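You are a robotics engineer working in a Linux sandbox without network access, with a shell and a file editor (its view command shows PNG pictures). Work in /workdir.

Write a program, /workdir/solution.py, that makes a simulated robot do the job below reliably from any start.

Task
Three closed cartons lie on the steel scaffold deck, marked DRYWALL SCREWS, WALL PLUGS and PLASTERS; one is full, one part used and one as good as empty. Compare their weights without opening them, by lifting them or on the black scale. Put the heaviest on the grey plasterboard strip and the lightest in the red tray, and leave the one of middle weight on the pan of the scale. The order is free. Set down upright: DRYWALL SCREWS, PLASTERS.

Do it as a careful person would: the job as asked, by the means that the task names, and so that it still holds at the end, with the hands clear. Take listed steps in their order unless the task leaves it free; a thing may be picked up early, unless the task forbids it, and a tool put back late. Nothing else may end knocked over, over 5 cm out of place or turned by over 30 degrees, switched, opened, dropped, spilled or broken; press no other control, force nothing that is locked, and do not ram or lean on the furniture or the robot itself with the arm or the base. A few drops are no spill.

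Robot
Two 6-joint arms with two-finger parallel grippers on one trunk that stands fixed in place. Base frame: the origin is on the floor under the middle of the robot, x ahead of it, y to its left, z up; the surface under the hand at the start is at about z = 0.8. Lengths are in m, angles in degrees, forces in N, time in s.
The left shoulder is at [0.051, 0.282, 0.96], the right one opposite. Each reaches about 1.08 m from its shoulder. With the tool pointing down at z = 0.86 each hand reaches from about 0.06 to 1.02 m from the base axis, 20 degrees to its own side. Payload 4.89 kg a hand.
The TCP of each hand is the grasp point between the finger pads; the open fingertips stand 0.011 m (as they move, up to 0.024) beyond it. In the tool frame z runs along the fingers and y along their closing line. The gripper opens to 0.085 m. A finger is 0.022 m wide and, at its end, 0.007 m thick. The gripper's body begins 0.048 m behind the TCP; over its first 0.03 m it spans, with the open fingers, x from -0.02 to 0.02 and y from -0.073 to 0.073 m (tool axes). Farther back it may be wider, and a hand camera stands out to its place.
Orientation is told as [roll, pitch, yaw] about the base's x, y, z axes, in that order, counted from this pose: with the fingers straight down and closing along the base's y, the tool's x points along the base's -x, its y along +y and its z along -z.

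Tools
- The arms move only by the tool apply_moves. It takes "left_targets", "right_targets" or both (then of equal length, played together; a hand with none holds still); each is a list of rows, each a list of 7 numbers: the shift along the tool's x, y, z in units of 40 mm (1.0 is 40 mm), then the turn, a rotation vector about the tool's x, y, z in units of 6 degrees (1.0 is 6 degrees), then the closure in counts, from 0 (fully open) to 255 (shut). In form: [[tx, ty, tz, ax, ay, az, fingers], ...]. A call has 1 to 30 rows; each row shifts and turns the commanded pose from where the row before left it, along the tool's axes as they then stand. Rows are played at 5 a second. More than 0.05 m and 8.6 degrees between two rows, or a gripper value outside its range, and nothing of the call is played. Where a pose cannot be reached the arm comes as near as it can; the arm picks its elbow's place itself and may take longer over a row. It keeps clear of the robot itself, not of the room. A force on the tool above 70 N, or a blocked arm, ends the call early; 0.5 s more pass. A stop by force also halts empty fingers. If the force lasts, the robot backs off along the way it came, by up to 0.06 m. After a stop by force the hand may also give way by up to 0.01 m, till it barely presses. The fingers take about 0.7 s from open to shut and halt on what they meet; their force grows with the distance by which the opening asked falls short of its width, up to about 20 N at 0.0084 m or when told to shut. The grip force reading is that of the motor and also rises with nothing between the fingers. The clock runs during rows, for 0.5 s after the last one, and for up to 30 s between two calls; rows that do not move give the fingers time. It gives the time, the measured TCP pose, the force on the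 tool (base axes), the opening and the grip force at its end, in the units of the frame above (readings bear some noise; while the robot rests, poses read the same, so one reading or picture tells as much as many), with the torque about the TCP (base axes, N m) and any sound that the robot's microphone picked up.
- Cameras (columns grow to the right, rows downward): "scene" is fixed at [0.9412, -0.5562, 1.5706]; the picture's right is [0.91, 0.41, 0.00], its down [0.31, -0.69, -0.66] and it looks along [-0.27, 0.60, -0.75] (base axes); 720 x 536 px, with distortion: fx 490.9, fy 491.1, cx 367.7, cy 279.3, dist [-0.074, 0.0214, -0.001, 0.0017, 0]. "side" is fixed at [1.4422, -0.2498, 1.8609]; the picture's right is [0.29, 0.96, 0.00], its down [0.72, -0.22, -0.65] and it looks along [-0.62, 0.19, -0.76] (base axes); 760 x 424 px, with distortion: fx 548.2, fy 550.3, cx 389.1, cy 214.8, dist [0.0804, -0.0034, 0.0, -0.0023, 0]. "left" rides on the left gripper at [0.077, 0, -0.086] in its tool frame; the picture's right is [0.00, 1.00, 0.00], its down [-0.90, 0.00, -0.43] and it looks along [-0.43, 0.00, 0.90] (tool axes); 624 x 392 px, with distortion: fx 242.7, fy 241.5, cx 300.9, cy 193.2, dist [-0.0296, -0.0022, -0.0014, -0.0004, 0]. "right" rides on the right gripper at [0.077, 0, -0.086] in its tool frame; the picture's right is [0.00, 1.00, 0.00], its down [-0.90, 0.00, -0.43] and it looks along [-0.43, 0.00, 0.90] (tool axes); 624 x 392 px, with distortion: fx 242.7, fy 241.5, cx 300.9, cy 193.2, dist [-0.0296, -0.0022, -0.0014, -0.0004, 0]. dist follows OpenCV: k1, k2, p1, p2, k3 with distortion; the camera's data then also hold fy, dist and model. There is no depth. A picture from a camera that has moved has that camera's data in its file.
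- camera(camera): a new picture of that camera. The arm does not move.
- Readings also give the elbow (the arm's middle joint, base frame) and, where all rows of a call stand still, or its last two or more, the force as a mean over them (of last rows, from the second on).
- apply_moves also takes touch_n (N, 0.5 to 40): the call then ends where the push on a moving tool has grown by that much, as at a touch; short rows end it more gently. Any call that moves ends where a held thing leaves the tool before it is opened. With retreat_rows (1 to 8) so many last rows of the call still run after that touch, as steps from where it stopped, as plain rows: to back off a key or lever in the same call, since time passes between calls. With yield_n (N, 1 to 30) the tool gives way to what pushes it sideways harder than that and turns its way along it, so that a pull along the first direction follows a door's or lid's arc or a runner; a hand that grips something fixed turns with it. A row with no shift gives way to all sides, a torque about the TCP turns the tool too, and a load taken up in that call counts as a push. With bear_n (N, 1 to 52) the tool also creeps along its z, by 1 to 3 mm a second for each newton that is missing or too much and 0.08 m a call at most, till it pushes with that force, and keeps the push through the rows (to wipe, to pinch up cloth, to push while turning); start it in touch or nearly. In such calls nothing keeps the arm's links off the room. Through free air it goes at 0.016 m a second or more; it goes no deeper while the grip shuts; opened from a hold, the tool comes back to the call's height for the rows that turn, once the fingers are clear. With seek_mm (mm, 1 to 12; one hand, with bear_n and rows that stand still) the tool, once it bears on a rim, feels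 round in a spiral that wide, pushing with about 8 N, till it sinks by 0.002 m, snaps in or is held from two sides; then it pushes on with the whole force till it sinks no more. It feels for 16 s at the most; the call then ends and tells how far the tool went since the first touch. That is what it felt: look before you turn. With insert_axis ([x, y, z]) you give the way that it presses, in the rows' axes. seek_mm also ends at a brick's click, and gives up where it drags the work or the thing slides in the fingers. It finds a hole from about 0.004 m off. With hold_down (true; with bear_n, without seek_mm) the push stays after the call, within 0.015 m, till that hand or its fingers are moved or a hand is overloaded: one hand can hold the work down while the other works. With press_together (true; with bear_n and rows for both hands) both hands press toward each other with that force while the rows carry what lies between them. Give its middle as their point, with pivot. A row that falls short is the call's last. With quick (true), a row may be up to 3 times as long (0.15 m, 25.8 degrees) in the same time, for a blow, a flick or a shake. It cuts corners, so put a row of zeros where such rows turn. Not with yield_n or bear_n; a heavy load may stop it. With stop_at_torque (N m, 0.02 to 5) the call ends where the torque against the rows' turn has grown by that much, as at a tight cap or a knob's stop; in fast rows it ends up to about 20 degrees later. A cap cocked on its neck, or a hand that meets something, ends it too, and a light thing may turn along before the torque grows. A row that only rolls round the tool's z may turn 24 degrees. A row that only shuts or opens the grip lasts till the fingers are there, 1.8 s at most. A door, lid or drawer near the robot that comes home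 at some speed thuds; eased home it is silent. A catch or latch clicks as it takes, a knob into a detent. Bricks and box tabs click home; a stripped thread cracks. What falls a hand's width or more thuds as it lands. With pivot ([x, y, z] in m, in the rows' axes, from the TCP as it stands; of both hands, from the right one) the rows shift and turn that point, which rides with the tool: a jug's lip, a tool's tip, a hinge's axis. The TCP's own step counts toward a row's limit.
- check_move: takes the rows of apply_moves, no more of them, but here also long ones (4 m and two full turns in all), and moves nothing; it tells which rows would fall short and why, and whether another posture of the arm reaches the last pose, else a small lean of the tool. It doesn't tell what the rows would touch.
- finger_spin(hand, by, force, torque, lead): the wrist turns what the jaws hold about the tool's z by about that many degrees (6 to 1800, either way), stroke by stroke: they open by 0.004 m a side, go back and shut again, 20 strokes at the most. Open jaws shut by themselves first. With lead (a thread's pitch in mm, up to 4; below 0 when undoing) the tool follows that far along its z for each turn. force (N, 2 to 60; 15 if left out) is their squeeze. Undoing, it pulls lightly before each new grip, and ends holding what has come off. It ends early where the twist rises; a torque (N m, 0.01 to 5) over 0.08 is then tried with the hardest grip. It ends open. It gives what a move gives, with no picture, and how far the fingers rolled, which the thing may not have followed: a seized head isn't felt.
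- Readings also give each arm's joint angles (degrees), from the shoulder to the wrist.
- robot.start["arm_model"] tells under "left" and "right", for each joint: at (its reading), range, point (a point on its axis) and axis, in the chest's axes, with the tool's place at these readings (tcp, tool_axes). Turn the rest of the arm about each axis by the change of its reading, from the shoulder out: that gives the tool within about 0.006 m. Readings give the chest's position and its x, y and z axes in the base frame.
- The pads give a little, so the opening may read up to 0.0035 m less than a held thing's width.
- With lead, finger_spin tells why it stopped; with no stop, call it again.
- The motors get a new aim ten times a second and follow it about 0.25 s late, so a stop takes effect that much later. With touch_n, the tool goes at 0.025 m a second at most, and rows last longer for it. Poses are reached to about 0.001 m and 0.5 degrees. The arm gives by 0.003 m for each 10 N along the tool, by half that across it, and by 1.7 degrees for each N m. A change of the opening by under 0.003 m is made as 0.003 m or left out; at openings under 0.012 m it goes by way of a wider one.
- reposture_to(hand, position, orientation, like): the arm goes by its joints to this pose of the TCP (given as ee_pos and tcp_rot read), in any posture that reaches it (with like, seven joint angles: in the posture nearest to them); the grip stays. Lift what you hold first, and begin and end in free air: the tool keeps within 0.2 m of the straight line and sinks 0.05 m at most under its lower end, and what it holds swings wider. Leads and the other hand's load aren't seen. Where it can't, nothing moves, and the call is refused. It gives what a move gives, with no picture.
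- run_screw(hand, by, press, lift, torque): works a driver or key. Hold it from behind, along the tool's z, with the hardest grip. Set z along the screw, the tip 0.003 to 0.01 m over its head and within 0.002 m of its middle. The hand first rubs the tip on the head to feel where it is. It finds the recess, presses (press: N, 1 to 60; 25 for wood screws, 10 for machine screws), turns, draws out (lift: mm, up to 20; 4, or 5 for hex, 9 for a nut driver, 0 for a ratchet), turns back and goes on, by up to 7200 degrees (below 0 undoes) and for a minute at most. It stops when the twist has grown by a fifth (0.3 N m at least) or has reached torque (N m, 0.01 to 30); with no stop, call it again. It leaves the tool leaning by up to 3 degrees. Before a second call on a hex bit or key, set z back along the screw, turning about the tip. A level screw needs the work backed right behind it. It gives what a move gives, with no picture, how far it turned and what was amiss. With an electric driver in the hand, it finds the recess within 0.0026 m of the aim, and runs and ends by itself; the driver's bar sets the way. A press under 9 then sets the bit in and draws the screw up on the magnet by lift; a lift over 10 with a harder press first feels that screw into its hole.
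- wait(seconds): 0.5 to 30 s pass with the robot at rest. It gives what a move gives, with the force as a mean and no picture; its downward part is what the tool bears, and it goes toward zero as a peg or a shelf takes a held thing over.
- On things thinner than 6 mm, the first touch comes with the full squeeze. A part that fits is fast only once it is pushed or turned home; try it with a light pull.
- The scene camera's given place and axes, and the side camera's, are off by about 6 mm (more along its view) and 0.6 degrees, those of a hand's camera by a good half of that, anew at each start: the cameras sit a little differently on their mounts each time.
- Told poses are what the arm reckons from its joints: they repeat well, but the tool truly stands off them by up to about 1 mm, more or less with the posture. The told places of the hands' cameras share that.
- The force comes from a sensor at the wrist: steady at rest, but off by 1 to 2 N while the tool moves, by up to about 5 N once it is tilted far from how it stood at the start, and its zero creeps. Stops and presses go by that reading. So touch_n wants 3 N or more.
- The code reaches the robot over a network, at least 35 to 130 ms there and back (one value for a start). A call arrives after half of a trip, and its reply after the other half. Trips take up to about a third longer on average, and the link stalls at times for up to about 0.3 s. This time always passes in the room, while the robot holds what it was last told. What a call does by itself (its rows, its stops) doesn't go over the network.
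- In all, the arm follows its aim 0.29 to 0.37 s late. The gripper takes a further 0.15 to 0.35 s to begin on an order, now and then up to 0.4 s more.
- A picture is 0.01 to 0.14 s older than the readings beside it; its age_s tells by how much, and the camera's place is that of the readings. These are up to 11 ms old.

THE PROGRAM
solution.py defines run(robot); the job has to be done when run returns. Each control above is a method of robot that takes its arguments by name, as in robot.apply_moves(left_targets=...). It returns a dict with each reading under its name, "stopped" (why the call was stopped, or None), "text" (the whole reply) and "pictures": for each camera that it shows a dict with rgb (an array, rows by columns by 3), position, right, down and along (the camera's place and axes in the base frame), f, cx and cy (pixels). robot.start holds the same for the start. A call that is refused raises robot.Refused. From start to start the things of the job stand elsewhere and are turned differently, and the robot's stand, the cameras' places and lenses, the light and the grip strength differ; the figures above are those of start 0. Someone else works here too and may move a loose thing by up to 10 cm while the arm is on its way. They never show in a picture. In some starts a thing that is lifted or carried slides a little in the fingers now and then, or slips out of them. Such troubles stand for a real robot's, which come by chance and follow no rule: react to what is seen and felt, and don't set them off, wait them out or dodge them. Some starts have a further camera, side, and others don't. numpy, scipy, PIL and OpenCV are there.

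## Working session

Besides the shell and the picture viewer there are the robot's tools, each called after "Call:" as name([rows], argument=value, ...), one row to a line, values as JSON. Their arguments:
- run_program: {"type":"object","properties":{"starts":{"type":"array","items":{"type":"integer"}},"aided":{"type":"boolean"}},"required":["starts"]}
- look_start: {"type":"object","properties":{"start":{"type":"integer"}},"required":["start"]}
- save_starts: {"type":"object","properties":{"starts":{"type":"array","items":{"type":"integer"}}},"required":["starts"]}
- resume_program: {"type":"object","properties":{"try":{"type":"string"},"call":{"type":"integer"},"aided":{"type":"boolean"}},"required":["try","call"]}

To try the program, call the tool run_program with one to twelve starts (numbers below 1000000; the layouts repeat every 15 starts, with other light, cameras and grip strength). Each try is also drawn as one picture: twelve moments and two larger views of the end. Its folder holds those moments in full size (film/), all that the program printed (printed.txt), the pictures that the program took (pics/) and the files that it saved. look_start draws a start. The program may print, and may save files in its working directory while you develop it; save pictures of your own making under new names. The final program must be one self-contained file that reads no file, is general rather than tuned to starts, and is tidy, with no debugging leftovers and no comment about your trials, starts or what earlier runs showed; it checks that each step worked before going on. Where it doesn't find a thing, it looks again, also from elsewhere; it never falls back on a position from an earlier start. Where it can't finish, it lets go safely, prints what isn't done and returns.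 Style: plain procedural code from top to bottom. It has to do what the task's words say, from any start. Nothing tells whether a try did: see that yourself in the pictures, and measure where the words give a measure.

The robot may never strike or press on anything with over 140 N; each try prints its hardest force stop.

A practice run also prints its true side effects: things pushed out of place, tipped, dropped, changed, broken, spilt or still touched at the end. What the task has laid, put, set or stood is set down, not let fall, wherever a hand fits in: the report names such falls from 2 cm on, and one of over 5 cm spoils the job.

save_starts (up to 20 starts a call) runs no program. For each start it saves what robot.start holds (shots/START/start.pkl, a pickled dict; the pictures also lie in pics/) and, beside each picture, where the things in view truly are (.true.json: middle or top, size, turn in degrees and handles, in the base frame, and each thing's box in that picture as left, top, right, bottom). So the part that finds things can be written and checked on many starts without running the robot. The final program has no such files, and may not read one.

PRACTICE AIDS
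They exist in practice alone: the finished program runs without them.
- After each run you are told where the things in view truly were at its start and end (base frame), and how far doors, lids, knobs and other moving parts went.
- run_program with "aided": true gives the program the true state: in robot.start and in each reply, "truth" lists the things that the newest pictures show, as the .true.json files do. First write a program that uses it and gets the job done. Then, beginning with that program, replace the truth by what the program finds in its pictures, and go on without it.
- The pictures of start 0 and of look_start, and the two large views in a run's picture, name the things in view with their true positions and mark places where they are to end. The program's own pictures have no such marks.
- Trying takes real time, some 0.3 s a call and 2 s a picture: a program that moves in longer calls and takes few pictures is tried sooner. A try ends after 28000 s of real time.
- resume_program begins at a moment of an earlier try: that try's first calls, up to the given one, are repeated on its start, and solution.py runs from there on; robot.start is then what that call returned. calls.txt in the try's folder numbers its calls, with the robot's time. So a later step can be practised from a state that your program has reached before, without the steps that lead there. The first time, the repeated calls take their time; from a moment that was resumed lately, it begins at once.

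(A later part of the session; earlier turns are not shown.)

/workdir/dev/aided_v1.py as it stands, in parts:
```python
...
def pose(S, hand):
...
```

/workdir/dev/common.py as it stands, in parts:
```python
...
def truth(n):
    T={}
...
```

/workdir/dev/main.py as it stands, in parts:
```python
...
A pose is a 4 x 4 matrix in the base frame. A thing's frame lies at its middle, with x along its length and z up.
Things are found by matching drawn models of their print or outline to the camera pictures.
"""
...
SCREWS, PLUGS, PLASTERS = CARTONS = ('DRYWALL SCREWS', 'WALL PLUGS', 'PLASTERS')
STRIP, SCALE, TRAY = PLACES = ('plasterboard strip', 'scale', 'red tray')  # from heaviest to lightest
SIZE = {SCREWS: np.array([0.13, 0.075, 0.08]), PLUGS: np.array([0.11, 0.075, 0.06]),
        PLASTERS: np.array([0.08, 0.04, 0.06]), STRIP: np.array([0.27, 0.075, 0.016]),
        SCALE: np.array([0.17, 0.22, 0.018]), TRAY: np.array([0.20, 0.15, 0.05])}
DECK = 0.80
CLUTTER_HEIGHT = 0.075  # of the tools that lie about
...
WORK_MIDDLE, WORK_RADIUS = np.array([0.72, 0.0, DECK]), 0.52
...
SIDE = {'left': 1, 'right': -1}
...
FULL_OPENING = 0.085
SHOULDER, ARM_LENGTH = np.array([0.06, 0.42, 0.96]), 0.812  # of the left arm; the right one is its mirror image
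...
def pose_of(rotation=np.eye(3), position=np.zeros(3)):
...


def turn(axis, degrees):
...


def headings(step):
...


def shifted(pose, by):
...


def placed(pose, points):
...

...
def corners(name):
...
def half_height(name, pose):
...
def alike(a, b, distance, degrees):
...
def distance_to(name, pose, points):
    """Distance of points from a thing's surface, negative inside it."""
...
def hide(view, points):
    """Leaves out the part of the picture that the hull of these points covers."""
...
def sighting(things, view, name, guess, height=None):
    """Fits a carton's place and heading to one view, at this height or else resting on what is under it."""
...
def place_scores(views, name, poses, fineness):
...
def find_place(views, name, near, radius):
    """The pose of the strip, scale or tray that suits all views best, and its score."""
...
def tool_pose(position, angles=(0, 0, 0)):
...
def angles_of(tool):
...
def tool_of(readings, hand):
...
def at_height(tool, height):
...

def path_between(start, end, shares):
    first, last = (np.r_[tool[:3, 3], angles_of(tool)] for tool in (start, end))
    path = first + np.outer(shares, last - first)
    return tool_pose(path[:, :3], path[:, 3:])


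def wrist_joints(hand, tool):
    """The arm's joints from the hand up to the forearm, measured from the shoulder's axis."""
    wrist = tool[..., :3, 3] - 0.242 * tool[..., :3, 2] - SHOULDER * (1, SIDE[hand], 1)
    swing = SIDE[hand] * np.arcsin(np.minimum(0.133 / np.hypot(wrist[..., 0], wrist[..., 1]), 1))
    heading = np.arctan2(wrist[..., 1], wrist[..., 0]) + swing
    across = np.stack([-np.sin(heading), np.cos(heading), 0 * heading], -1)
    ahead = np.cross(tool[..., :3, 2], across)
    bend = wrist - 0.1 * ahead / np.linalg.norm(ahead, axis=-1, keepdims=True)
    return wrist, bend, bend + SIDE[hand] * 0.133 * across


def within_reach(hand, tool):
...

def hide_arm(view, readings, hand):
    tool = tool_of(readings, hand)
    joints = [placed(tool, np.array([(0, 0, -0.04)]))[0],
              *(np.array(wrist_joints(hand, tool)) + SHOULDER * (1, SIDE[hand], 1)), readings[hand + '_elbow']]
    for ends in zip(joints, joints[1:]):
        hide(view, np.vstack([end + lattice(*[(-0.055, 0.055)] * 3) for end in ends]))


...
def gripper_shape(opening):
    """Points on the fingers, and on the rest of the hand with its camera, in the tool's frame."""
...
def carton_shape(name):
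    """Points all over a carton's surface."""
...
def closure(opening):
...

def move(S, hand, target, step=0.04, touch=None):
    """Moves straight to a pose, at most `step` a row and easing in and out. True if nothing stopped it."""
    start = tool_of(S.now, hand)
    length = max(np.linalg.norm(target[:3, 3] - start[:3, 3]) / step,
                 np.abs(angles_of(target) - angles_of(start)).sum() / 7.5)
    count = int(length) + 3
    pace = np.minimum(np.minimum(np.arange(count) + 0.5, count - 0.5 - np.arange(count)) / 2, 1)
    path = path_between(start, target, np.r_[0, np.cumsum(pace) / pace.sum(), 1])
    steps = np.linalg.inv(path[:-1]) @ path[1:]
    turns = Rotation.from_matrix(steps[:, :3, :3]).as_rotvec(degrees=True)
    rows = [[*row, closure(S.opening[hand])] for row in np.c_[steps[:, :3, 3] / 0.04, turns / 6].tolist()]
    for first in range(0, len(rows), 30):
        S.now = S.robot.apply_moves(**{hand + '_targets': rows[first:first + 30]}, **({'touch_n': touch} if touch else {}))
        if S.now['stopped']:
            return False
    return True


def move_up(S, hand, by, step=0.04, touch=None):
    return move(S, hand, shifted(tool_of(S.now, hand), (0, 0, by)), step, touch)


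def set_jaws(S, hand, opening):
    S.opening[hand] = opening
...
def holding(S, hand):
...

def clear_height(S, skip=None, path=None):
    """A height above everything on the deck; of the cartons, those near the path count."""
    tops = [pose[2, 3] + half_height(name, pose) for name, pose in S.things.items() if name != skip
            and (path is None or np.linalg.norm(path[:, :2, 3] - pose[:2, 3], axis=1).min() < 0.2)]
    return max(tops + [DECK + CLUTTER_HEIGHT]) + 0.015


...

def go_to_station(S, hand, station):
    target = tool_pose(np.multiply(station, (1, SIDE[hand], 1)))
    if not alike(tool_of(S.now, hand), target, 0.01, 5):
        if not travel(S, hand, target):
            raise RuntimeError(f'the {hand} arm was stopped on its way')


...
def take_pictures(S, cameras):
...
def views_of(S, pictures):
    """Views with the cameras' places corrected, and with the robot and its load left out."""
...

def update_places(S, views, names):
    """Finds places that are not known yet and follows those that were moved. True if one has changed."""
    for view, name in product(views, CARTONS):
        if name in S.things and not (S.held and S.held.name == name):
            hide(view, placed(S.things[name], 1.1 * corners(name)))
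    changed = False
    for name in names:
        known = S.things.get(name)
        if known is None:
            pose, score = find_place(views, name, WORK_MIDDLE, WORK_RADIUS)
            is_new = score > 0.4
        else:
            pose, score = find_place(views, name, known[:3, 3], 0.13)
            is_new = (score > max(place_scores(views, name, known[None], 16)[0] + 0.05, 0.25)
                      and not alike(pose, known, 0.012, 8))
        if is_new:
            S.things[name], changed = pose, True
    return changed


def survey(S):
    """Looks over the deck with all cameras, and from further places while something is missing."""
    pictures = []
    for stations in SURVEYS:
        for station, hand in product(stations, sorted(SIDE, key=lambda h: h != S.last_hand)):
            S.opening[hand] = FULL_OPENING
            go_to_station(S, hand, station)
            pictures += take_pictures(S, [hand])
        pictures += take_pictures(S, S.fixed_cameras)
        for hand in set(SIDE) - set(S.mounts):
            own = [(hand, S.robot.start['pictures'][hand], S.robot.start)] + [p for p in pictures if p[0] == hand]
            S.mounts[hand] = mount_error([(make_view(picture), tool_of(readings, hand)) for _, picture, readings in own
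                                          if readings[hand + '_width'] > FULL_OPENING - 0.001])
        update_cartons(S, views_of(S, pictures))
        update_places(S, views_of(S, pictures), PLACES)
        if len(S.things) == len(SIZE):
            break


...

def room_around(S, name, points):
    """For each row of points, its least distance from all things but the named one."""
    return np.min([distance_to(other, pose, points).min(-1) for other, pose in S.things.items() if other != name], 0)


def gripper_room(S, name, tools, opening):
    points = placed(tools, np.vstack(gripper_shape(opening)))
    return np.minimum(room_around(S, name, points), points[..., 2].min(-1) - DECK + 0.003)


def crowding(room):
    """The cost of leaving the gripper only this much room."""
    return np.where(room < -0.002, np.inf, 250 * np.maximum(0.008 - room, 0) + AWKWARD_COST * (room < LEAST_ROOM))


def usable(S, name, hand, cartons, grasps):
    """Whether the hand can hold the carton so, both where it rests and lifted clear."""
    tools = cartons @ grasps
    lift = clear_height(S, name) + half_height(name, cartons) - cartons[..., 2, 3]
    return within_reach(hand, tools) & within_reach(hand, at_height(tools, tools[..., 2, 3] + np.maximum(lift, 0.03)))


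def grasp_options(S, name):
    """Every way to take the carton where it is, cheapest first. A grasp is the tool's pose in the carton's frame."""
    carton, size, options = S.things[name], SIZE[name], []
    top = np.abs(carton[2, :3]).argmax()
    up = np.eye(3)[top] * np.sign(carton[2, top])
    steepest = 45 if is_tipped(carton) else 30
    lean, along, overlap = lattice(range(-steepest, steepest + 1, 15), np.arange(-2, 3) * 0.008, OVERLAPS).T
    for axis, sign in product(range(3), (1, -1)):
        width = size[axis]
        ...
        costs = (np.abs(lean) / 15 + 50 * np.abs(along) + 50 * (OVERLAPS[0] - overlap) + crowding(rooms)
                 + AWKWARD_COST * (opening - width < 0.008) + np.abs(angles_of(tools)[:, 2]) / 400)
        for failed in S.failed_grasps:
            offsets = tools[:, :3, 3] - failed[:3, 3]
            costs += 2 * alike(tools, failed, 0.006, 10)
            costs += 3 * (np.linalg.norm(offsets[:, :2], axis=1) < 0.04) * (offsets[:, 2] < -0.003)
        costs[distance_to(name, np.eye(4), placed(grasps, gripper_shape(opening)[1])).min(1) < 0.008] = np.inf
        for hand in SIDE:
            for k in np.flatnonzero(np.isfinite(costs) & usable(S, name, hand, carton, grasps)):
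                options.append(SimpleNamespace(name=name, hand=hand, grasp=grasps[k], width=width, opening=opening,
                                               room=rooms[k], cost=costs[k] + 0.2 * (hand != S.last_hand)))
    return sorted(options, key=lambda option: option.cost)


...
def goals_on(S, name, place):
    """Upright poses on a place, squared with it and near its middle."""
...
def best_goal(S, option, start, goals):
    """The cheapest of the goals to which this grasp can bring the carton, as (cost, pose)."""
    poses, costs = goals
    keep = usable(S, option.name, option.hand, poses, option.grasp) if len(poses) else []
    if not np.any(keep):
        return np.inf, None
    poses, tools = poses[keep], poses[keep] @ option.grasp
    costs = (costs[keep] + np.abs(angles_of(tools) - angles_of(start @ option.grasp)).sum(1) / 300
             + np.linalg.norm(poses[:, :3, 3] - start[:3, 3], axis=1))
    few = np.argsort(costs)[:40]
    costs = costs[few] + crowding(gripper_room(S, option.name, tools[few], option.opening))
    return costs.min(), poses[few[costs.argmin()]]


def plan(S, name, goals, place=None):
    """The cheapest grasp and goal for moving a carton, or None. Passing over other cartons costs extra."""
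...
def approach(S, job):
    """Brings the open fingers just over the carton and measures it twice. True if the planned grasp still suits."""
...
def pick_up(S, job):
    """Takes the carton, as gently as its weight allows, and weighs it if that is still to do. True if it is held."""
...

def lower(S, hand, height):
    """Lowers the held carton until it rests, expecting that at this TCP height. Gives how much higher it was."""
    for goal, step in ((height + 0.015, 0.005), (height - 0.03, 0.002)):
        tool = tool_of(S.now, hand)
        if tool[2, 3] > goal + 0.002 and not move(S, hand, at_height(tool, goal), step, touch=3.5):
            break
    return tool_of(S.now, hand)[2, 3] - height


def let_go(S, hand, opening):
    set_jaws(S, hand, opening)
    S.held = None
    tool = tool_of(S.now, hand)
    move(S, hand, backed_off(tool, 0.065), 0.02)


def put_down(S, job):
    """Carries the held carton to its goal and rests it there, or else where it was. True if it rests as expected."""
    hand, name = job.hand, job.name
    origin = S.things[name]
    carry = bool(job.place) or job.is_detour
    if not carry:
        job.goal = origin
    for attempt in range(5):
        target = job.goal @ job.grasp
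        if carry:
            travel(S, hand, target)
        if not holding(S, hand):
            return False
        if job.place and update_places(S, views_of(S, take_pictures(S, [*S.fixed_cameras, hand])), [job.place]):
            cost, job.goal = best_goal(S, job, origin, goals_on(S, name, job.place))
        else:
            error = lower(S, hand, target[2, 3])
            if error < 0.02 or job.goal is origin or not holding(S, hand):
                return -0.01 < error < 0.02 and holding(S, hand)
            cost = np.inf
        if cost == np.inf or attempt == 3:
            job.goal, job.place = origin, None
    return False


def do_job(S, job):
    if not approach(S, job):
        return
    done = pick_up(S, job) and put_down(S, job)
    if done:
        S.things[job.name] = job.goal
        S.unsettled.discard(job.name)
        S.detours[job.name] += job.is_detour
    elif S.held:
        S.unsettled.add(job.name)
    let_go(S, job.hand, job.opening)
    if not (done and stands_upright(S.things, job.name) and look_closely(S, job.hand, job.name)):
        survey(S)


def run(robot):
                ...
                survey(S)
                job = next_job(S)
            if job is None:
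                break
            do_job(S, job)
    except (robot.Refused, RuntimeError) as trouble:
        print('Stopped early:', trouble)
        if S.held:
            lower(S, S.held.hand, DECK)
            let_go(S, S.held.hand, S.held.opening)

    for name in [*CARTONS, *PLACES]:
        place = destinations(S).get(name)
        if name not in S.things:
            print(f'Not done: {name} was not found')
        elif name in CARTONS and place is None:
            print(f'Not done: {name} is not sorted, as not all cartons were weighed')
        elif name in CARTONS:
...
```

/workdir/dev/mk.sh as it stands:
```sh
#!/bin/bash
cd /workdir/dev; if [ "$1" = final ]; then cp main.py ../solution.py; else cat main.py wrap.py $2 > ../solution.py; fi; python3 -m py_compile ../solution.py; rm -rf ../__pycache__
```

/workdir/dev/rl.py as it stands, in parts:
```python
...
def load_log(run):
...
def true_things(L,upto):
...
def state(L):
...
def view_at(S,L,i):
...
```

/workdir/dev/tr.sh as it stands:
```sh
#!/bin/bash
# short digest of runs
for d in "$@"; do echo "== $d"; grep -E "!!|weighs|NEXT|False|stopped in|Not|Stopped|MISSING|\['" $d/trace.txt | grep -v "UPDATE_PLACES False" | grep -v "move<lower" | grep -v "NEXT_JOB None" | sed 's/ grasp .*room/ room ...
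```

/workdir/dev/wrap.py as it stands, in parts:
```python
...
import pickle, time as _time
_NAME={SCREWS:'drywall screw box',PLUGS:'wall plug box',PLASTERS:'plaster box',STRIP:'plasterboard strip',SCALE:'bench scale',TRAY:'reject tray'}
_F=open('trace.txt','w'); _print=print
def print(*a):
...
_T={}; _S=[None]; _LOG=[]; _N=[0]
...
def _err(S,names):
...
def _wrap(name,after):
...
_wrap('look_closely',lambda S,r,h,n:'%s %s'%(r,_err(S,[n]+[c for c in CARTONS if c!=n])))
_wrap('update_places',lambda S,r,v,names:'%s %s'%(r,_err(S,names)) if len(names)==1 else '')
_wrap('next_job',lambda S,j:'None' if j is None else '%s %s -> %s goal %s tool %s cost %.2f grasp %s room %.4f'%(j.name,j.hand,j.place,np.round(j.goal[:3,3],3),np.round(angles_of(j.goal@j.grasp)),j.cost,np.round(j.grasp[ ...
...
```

View /workdir/runs/008_start39/film.png

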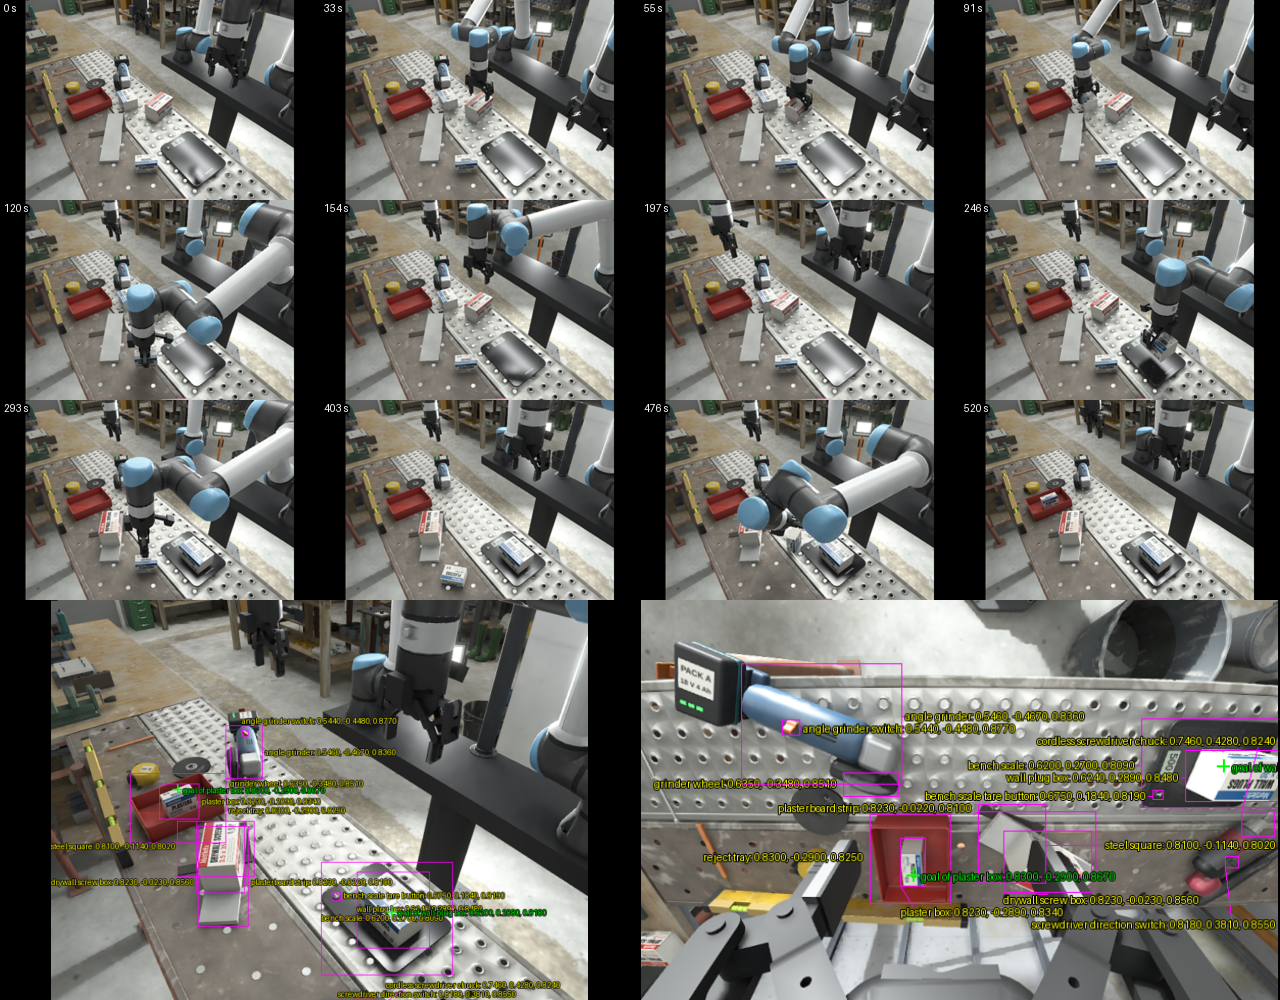

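```bash
cd /workdir/dev; cp main.py main_v3.py; python3 - <<'E'
s=open('main.py').read()
def rep(a,b,n=1):
    global s
    assert s.count(a)==n,(s.count(a),a)
    s=s.replace(a,b)
def between(a,b,new):
    global s
    i=s.index(a); j=s.index(b,i); s=s[:i]+new+s[j:]

between("def path_between","def wrist_joints","")
rep('''def hide_arm(view''','''def path_between(hand, start, end, shares):
    """Poses along the straight way, drawn in toward the shoulder where the arm is too short for it."""
    first, last = (np.r_[tool[:3, 3], angles_of(tool)] for tool in (start, end))
    path = first + np.outer(shares, last - first)
    path = tool_pose(path[:, :3], path[:, 3:])
    for _ in range(3):
        forearm = wrist_joints(hand, path)[2]
        excess = np.maximum(np.linalg.norm(forearm, axis=1, keepdims=True) - ARM_LENGTH - 0.002, 0)
        path = shifted(path, -excess * forearm * (1, 1, 0) / ARM_LENGTH)
    return path


def hide_arm(view''')
between("def move(S, hand","def move_up",'''def move(S, hand, target, step=0.04, touch=None):
    """Moves to a pose, at most `step` a row and easing in and out. True if the hand got there."""
    start, shares = tool_of(S.now, hand), np.linspace(0, 1, 60)
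    path = path_between(hand, start, target, shares)
    lengths = np.maximum(np.linalg.norm(np.diff(path[:, :3, 3], axis=0), axis=1) / step,
                         np.abs(np.diff(angles_of(path), axis=0)).sum(1) / 7.5)
    progress = np.r_[0, np.cumsum(lengths + 1e-9)]
    middles = np.arange(int(progress[-1]) + 3) + 0.5
    pace = np.minimum(np.minimum(middles, middles[::-1]) / 2, 1)
    shares = np.interp(progress[-1] * np.cumsum(pace) / pace.sum(), progress, shares)
    path = np.concatenate([start[None], path_between(hand, start, target, np.r_[shares, 1])])
    steps = np.linalg.inv(path[:-1]) @ path[1:]
    turns = Rotation.from_matrix(steps[:, :3, :3]).as_rotvec(degrees=True)
    rows = [[*row, closure(S.opening[hand])] for row in np.c_[steps[:, :3, 3] / 0.04, turns / 6].tolist()]
    guard = {'touch_n': touch} if touch else {}
    for first in range(0, len(rows), 30):
        S.now = S.robot.apply_moves(**{hand + '_targets': rows[first:first + 30]}, **guard)
        if S.now['stopped']:
            return False
    return bool(alike(tool_of(S.now, hand), path[-1], 0.012, 5))


''')
between("def clear_height","def go_to_station",'''def room_around(S, name, points):
    """For each row of points, its least distance from all things but the named one."""
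    rooms = [distance_to(other, pose, points).min(-1) for other, pose in S.things.items() if other != name]
    return np.min(rooms + [np.ones(points.shape[:-2])], 0)


def travel(S, hand, target):
    """Rises clear of everything on the way and goes to the target, or to above it. True if the hand got there."""
    start = tool_of(S.now, hand)
    shape = np.vstack(gripper_shape(S.opening[hand]))
    name, step, margin = None, 0.045, 0.03
    if S.held:
        name, step, margin = S.held.name, 0.03, 0.015
        shape = np.vstack([shape, placed(np.linalg.inv(S.held.grasp), carton_shape(name))])
    swept = placed(at_height(path_between(hand, start, target, np.linspace(0, 1, 30)), 0), shape).reshape(-1, 3)
    height = DECK + CLUTTER_HEIGHT + margin - swept[:, 2].min()
    while room_around(S, name, swept + (0, 0, height)) < margin:
        height += 0.005
    if start[2, 3] < height - 0.005 and not move(S, hand, at_height(start, height), 0.025):
        return False
    return move(S, hand, at_height(target, max(height, target[2, 3])), step)


''')
between('''def room_around(S, name, points):
    """For each row of points, its least distance from all things but the named one."""
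    return np.min([dist''',"def gripper_room","")
between("    tools = cartons @ grasps\n    lift","def grasp_options",'''    tools = cartons @ grasps
    lift = np.maximum(DECK + CLUTTER_HEIGHT + 0.025 + half_height(name, cartons) - cartons[..., 2, 3], 0.03)
    return within_reach(hand, tools) & within_reach(hand, at_height(tools, tools[..., 2, 3] + lift))


''')
rep("def usable(S, name, hand","def usable(name, hand"); rep("usable(S, name, hand, carton, grasps)","usable(name, hand, carton, grasps)"); rep("usable(S, option.name,","usable(option.name,")
between("def lower(S","def let_go",'''def lower(S, hand, target):
    """Lowers the held carton until it rests, expecting that with the tool at the target. Gives how much higher."""
    for offset, step in ((0.015, 0.005), (-0.03, 0.002)):
        stage = shifted(target, (0, 0, offset))
        if tool_of(S.now, hand)[2, 3] > stage[2, 3] + 0.002 and not move(S, hand, stage, step, touch=3.5):
            break
    return tool_of(S.now, hand)[2, 3] - target[2, 3]


''')
between("def put_down","def do_job",'''def put_down(S, job):
    """Carries the held carton to its goal and rests it there, or else where it was. True if it rests as expected."""
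    hand, name = job.hand, job.name
    origin = S.things[name]
    arrived = True
    if job.place or job.is_detour:
        arrived = travel(S, hand, job.goal @ job.grasp)
    else:
        job.goal = origin
    for _ in range(3):
        if not (job.place and arrived and holding(S, hand)
                and update_places(S, views_of(S, take_pictures(S, [*S.fixed_cameras, hand])), [job.place])):
            break
        job.goal = best_goal(S, job, origin, goals_on(S, name, job.place))[1]
        arrived = job.goal is not None and travel(S, hand, job.goal @ job.grasp)
    error = lower(S, hand, job.goal @ job.grasp) if arrived and holding(S, hand) else np.inf
    if error > 0.02 and job.goal is not origin and holding(S, hand):
        job.goal = origin
        if not travel(S, hand, origin @ job.grasp) and holding(S, hand):
            raise RuntimeError(f'the {hand} arm was stopped on its way')
        error = lower(S, hand, origin @ job.grasp) if holding(S, hand) else np.inf
    return -0.01 < error < 0.02 and holding(S, hand)


''')
rep("    return costs.min(), poses[few[costs.argmin()]]","    return costs.min(), poses[few[costs.argmin()]] if np.isfinite(costs.min()) else None")
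rep("            lower(S, S.held.hand, DECK)\n","            lower(S, S.held.hand, at_height(tool_of(S.now, S.held.hand), DECK + 0.04))\n")
open('main.py','w').write(s)
E
python3 t5.py 2>&1 | grep -E "layout|SPOT|done|Err|cost [4-9]|cost 1[0-9]" | tr '\n' ';' | sed 's/;layout/\nlayout/g' | cut -c1-220
cat > t9.py <<'E'
from rl import *
import sys
rng=np.random.default_rng(0)
for run in sys.argv[1:]:
    L=load_log(run); S=state(L)
    idx=[i for i,(k,kw,r) in enumerate(L[:12]) if k=='camera']; T=true_things(L,idx[-1])
    for v in [view_at(S,L,i) for i in idx]:
        if v.camera not in SIDE: S.mounts[v.camera]=np.mean([T[n][:3,3]-s.pose[:3,3] for n in CARTONS for s in [sighting(T,v,n,T[n])] if s],0)
    i=0; out=[]
    while i<len(L):
        k,kw,r=L[i]
        if k=='camera' and max(r['left_grasp_force'],r['right_grasp_force'])>3:
            j=i
            while L[j][0]=='camera': j+=1
            hand=L[j-1][1]['camera']; T=true_things(L,j-1); tool=tool_of(r,hand)
            name=min(CARTONS,key=lambda n:np.linalg.norm(T[n][:3,3]-tool[:3,3])); place=PLACES[CARTONS.index(name)]
            S.held=SimpleNamespace(name=name,hand=hand,grasp=np.linalg.inv(T[name])@tool)
            res=[]
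            for d in (0,0.03,0.06,0.09):
                a=rng.uniform(0,6.28); S.things=dict(T); S.things[place]=shifted(T[place],(d*np.cos(a),d*np.sin(a),0))
                ch=update_places(S,views_of(S,[(L[m][1]['camera'],L[m][2]['pictures'][L[m][1]['camera']],r) for m in range(i,j)]),[place])
                res.append('%s%.0f'%('+' if ch else '-',1000*np.linalg.norm((S.things[place]-T[place])[:2,3])))
            out.append(place[-5:]+' '+' '.join(res)); S.held=None; i=j
        i+=1
    print(run,len(idx)-4,*out,sep=' | ')
E
python3 t9.py 007_start34 007_start47 007_start48 008_start39 008_start42 008_start46 2>&1 | tail -20
```

```text
layout 0;   done [True, True, True] 0.3s
layout 1;   done [True, True, True] 0.3s
layout 2;   done [True, True, True] 0.4s
layout 3;   done [True, True, True] 0.3s
layout 4;   PLASTE right red tr cost 5.3 room 13 along 8 depth 25 lean -30 yaw 31->-0 [0. 0.];   done [True, True, True] 0.4s
layout 5;   done [True, True, True] 0.3s
layout 6;   done [True, True, True] 0.3s
layout 7;   done [True, True, True] 0.3s
layout 8;   done [True, True, True] 0.3s
layout 9;   PLASTE left  SPOT   cost 10.2 room 16 along 0 depth 25 lean 0 yaw -31->-30 [0.746 0.13 ];   done [True, True, True] 0.6s
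layout 10;   done [True, True, True] 0.3s
layout 11;   done [True, True, True] 0.3s
layout 12;   PLASTE right red tr cost 5.3 room 21 along 0 depth 17 lean 30 yaw -83->-91 [0. 0.];   done [True, True, True] 0.4s
layout 13;   PLASTE right weigh  cost 4.4 room 7 along 16 depth 1 lean 0 yaw 0->0 ;   done [True, True, True] 0.3s
layout 14;   done [True, True, True] 0.3s;
007_start34 | 2 | strip -0 -30 +15 +24 | scale -0 +33 +20 +20 |  tray -0 +1 +1 +1
007_start47 | 2 | strip +10 +8 -60 +16 | scale -0 +35 +20 +13 |  tray -0 +2 +2 +2
007_start48 | 2 | strip -0 -30 +7 +5 |  tray -0 +1 +1 +1 | scale -0 +7 +7 +7
008_start39 | 2 | scale -0 +13 +11 +23 | strip -0 +8 +6 +5 |  tray -0 +17 +9 +9
008_start42 | 2 | scale -0 +41 +20 +41 | strip -0 +24 +27 +27 |  tray -0 -30 +5 +5
008_start46 | 2 | strip -0 -30 +20 +12 | scale -0 +7 +7 +7 |  tray -0 +3 +3 +3
```

```bash
cd /workdir/dev; python3 - <<'E'
s=open('main.py').read()
def rep(a,b,n=1):
    global s
    assert s.count(a)==n,(s.count(a),a)
    s=s.replace(a,b)
def between(a,b,new):
    global s
    i=s.index(a); j=s.index(b,i); s=s[:i]+new+s[j:]
between("def update_places","def survey",'''def new_places(S, views, names):
    """The poses of those of the places that were not known yet or have been moved."""
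    for view, name in product(views, CARTONS):
        if name in S.things and not (S.held and S.held.name == name):
            hide(view, placed(S.things[name], 1.1 * corners(name)))
    found = {}
    for name in names:
        known = S.things.get(name)
        if known is None:
            pose, score = find_place(views, name, WORK_MIDDLE, WORK_RADIUS)
            is_new = score > 0.4
        else:
            pose, score = find_place(views, name, known[:3, 3], 0.13)
            is_new = (score > max(place_scores(views, name, known[None], 16)[0] + 0.05, 0.25)
                      and not any(alike(pose @ pose_of(half), known, 0.015, 10) for half in headings(180)))
        if is_new:
            found[name] = pose
    return found


''')
rep("        update_places(S, views_of(S, pictures), PLACES)\n","        S.things.update(new_places(S, views_of(S, pictures), PLACES))\n")
between("def put_down","def do_job",'''def carry(S, job):
    """Brings the held carton over its goal, and follows the place if that has been moved. True if it is there."""
    hand, origin, cameras = job.hand, S.things[job.name], [*S.fixed_cameras, job.hand]
    for checked in range(3):
        if job.goal is None or not (travel(S, hand, job.goal @ job.grasp) and holding(S, hand)):
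            return False
        if checked == 2 or not (job.place and new_places(S, views_of(S, take_pictures(S, cameras)), [job.place])):
            return True
        if not travel(S, hand, origin @ job.grasp):  # out of the cameras' way, to measure the place
            return False
        S.things.update(new_places(S, views_of(S, take_pictures(S, cameras)), [job.place]))
        job.goal = best_goal(S, job, origin, goals_on(S, job.name, job.place))[1]


def put_down(S, job):
    """Rests the held carton at its goal, or else where it was. True if it rests at the goal."""
    hand, origin = job.hand, S.things[job.name]
    if not (job.place or job.is_detour):
        job.goal = origin
    if job.goal is origin or carry(S, job):
        error = lower(S, hand, job.goal @ job.grasp)
        if error < 0.02 or job.goal is origin:
            return -0.01 < error < 0.02 and holding(S, hand)
    if holding(S, hand):
        arrived = travel(S, hand, origin @ job.grasp)
        if holding(S, hand):
            lower(S, hand, origin @ job.grasp if arrived else at_height(tool_of(S.now, hand), DECK + 0.04))
    return False


''')
open('main.py','w').write(s)
w=open('wrap.py').read()
w=w.replace("_wrap('update_places',lambda S,r,v,names:'%s %s'%(r,_err(S,names)) if len(names)==1 else '')","_wrap('new_places',lambda S,r,v,names:'MOVED %s'%{k:np.round(p[:2,3],3) for k,p in r.items()} if r and all(k in S.things for k in r) else '')")
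open('wrap.py','w').write(w)
E
sed -i 's/MISSING|/MISSING|MOVED|/' tr.sh
cat > scen.py <<'E'

# ---- scenarios (practice only): leave a carton tipped or leaning, then let the program recover
import os,re
_START=int(re.findall(r'start(\d+)',os.getcwd())[-1]) if re.findall(r'start(\d+)',os.getcwd()) else -1
_next=next_job; _done=[False]
def _scenario(S):
    name,kind=_SCEN[_START]
    job=plan(S,name,(S.things[name][None],np.zeros(1)))
    while not approach(S,job): job=plan(S,name,(S.things[name][None],np.zeros(1)))
    assert pick_up(S,job); S.weights.pop(name,None)
    p=S.things[name]; h=job.hand
    if kind[0]=='roll':
        goal=shifted(p@pose_of(turn('x',kind[1])),(0,0,0.035))
    elif kind[0]=='on':
        _,other,dx,dy,yaw=kind
        goal=S.things[other]@pose_of(turn('z',yaw),(dx,dy,SIZE[other][2]/2+SIZE[name][2]/2))
        if not within_reach(h,goal@job.grasp): goal=goal@pose_of(turn('z',180))
    travel(S,h,goal@job.grasp)
    if kind[0]=='roll': move(S,h,goal@job.grasp,0.01,touch=4)
    else: lower(S,h,goal@job.grasp)
    S.unsettled.add(name); let_go(S,h,FULL_OPENING); print('SCENARIO set',name,kind); survey(S)
def next_job(S):
    if not _done[0]:
        _done[0]=True; _scenario(S)
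    return _next(S)
_SCEN={50:(SCREWS,('roll',52)),65:(SCREWS,('roll',-52)),41:(PLUGS,('on',SCALE,-0.10,0.02,90)),56:(SCREWS,('on',STRIP,0,-0.052,0)),
       45:(PLASTERS,('on',TRAY,-0.0,0.085,90)),60:(PLUGS,('on',SCREWS,0.0,0.0,0))}
E
./mk.sh dev scen.py; grep -n "getcwd\|cwd" /workdir/runs/008_start39/* 2>/dev/null | head -3; ls /workdir/runs/008_start39
```

```text
calls.txt
film
film.png
log.pkl
pics
printed.txt
solution.py
trace.txt
```

```bash
cd /workdir/dev; python3 - <<'E'
from common import *
sig={n:truth(n)['drywall screw box']['centre'][:2] for n in range(15)}
for n in (5,11,0,2,3,8,7): T=truth(n); print(n,[(T[k]['centre'][:2],T[k]['yaw']) for k in ('drywall screw box','wall plug box','plaster box','plasterboard strip','bench scale','reject tray')])
s=open('scen.py').read()
i=s.index('_START='); j=s.index('_next=')
s=s[:i]+'_SIG=%r\n'%sig+s[j:]
s=s.replace("name,kind=_SCEN[_START]","name,kind=_SCEN[min(_SIG,key=lambda n:np.linalg.norm(np.subtract(_SIG[n],_T[SCREWS]['centre'][:2])))]")
s=s[:s.index('_SCEN={')]+"""_SCEN={5:(SCREWS,('roll',52)),11:(SCREWS,('roll',-52)),3:(PLUGS,('on',SCALE,-0.10,0.02,90)),8:(SCREWS,('on',STRIP,0,-0.052,0)),
       0:(PLASTERS,('on',TRAY,0.0,0.085,90)),7:(PLUGS,('on',SCREWS,0.0,0.0,0))}
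"""
open('scen.py','w').write(s)
E
./mk.sh dev scen.py
```

```text
5 [([0.558, 0.021], 58.0), ([0.562, -0.17], 163.0), ([0.645, 0.146], -175.0), ([0.823, 0.028], -122.0), ([0.62, 0.32], 0.0), ([0.83, -0.24], 0.0)]
11 [([0.624, -0.051], -6.0), ([0.537, -0.182], 43.0), ([0.626, 0.07], 102.0), ([0.823, -0.022], -122.0), ([0.62, 0.27], 0.0), ([0.83, -0.29], 0.0)]
0 [([0.676, -0.043], -178.0), ([0.686, -0.217], -90.0), ([0.571, 0.085], 172.0), ([0.873, -0.022], -122.0), ([0.67, 0.27], 0.0), ([0.88, -0.29], 0.0)]
2 [([0.489, 0.012], 129.0), ([0.585, -0.137], -91.0), ([0.469, 0.148], 15.0), ([0.773, 0.028], -122.0), ([0.57, 0.32], 0.0), ([0.78, -0.24], 0.0)]
3 [([0.613, 0.02], -145.0), ([0.52, -0.106], 1.0), ([0.661, 0.145], 160.0), ([0.823, 0.028], -122.0), ([0.62, 0.32], 0.0), ([0.83, -0.24], 0.0)]
8 [([0.514, 0.026], 124.0), ([0.492, -0.156], -175.0), ([0.515, 0.151], 9.0), ([0.773, 0.028], -122.0), ([0.57, 0.32], 0.0), ([0.78, -0.24], 0.0)]
7 [([0.678, 0.023], -40.0), ([0.618, -0.123], -1.0), ([0.681, 0.145], -17.0), ([0.873, 0.028], -122.0), ([0.67, 0.32], 0.0), ([0.88, -0.24], 0.0)]
```

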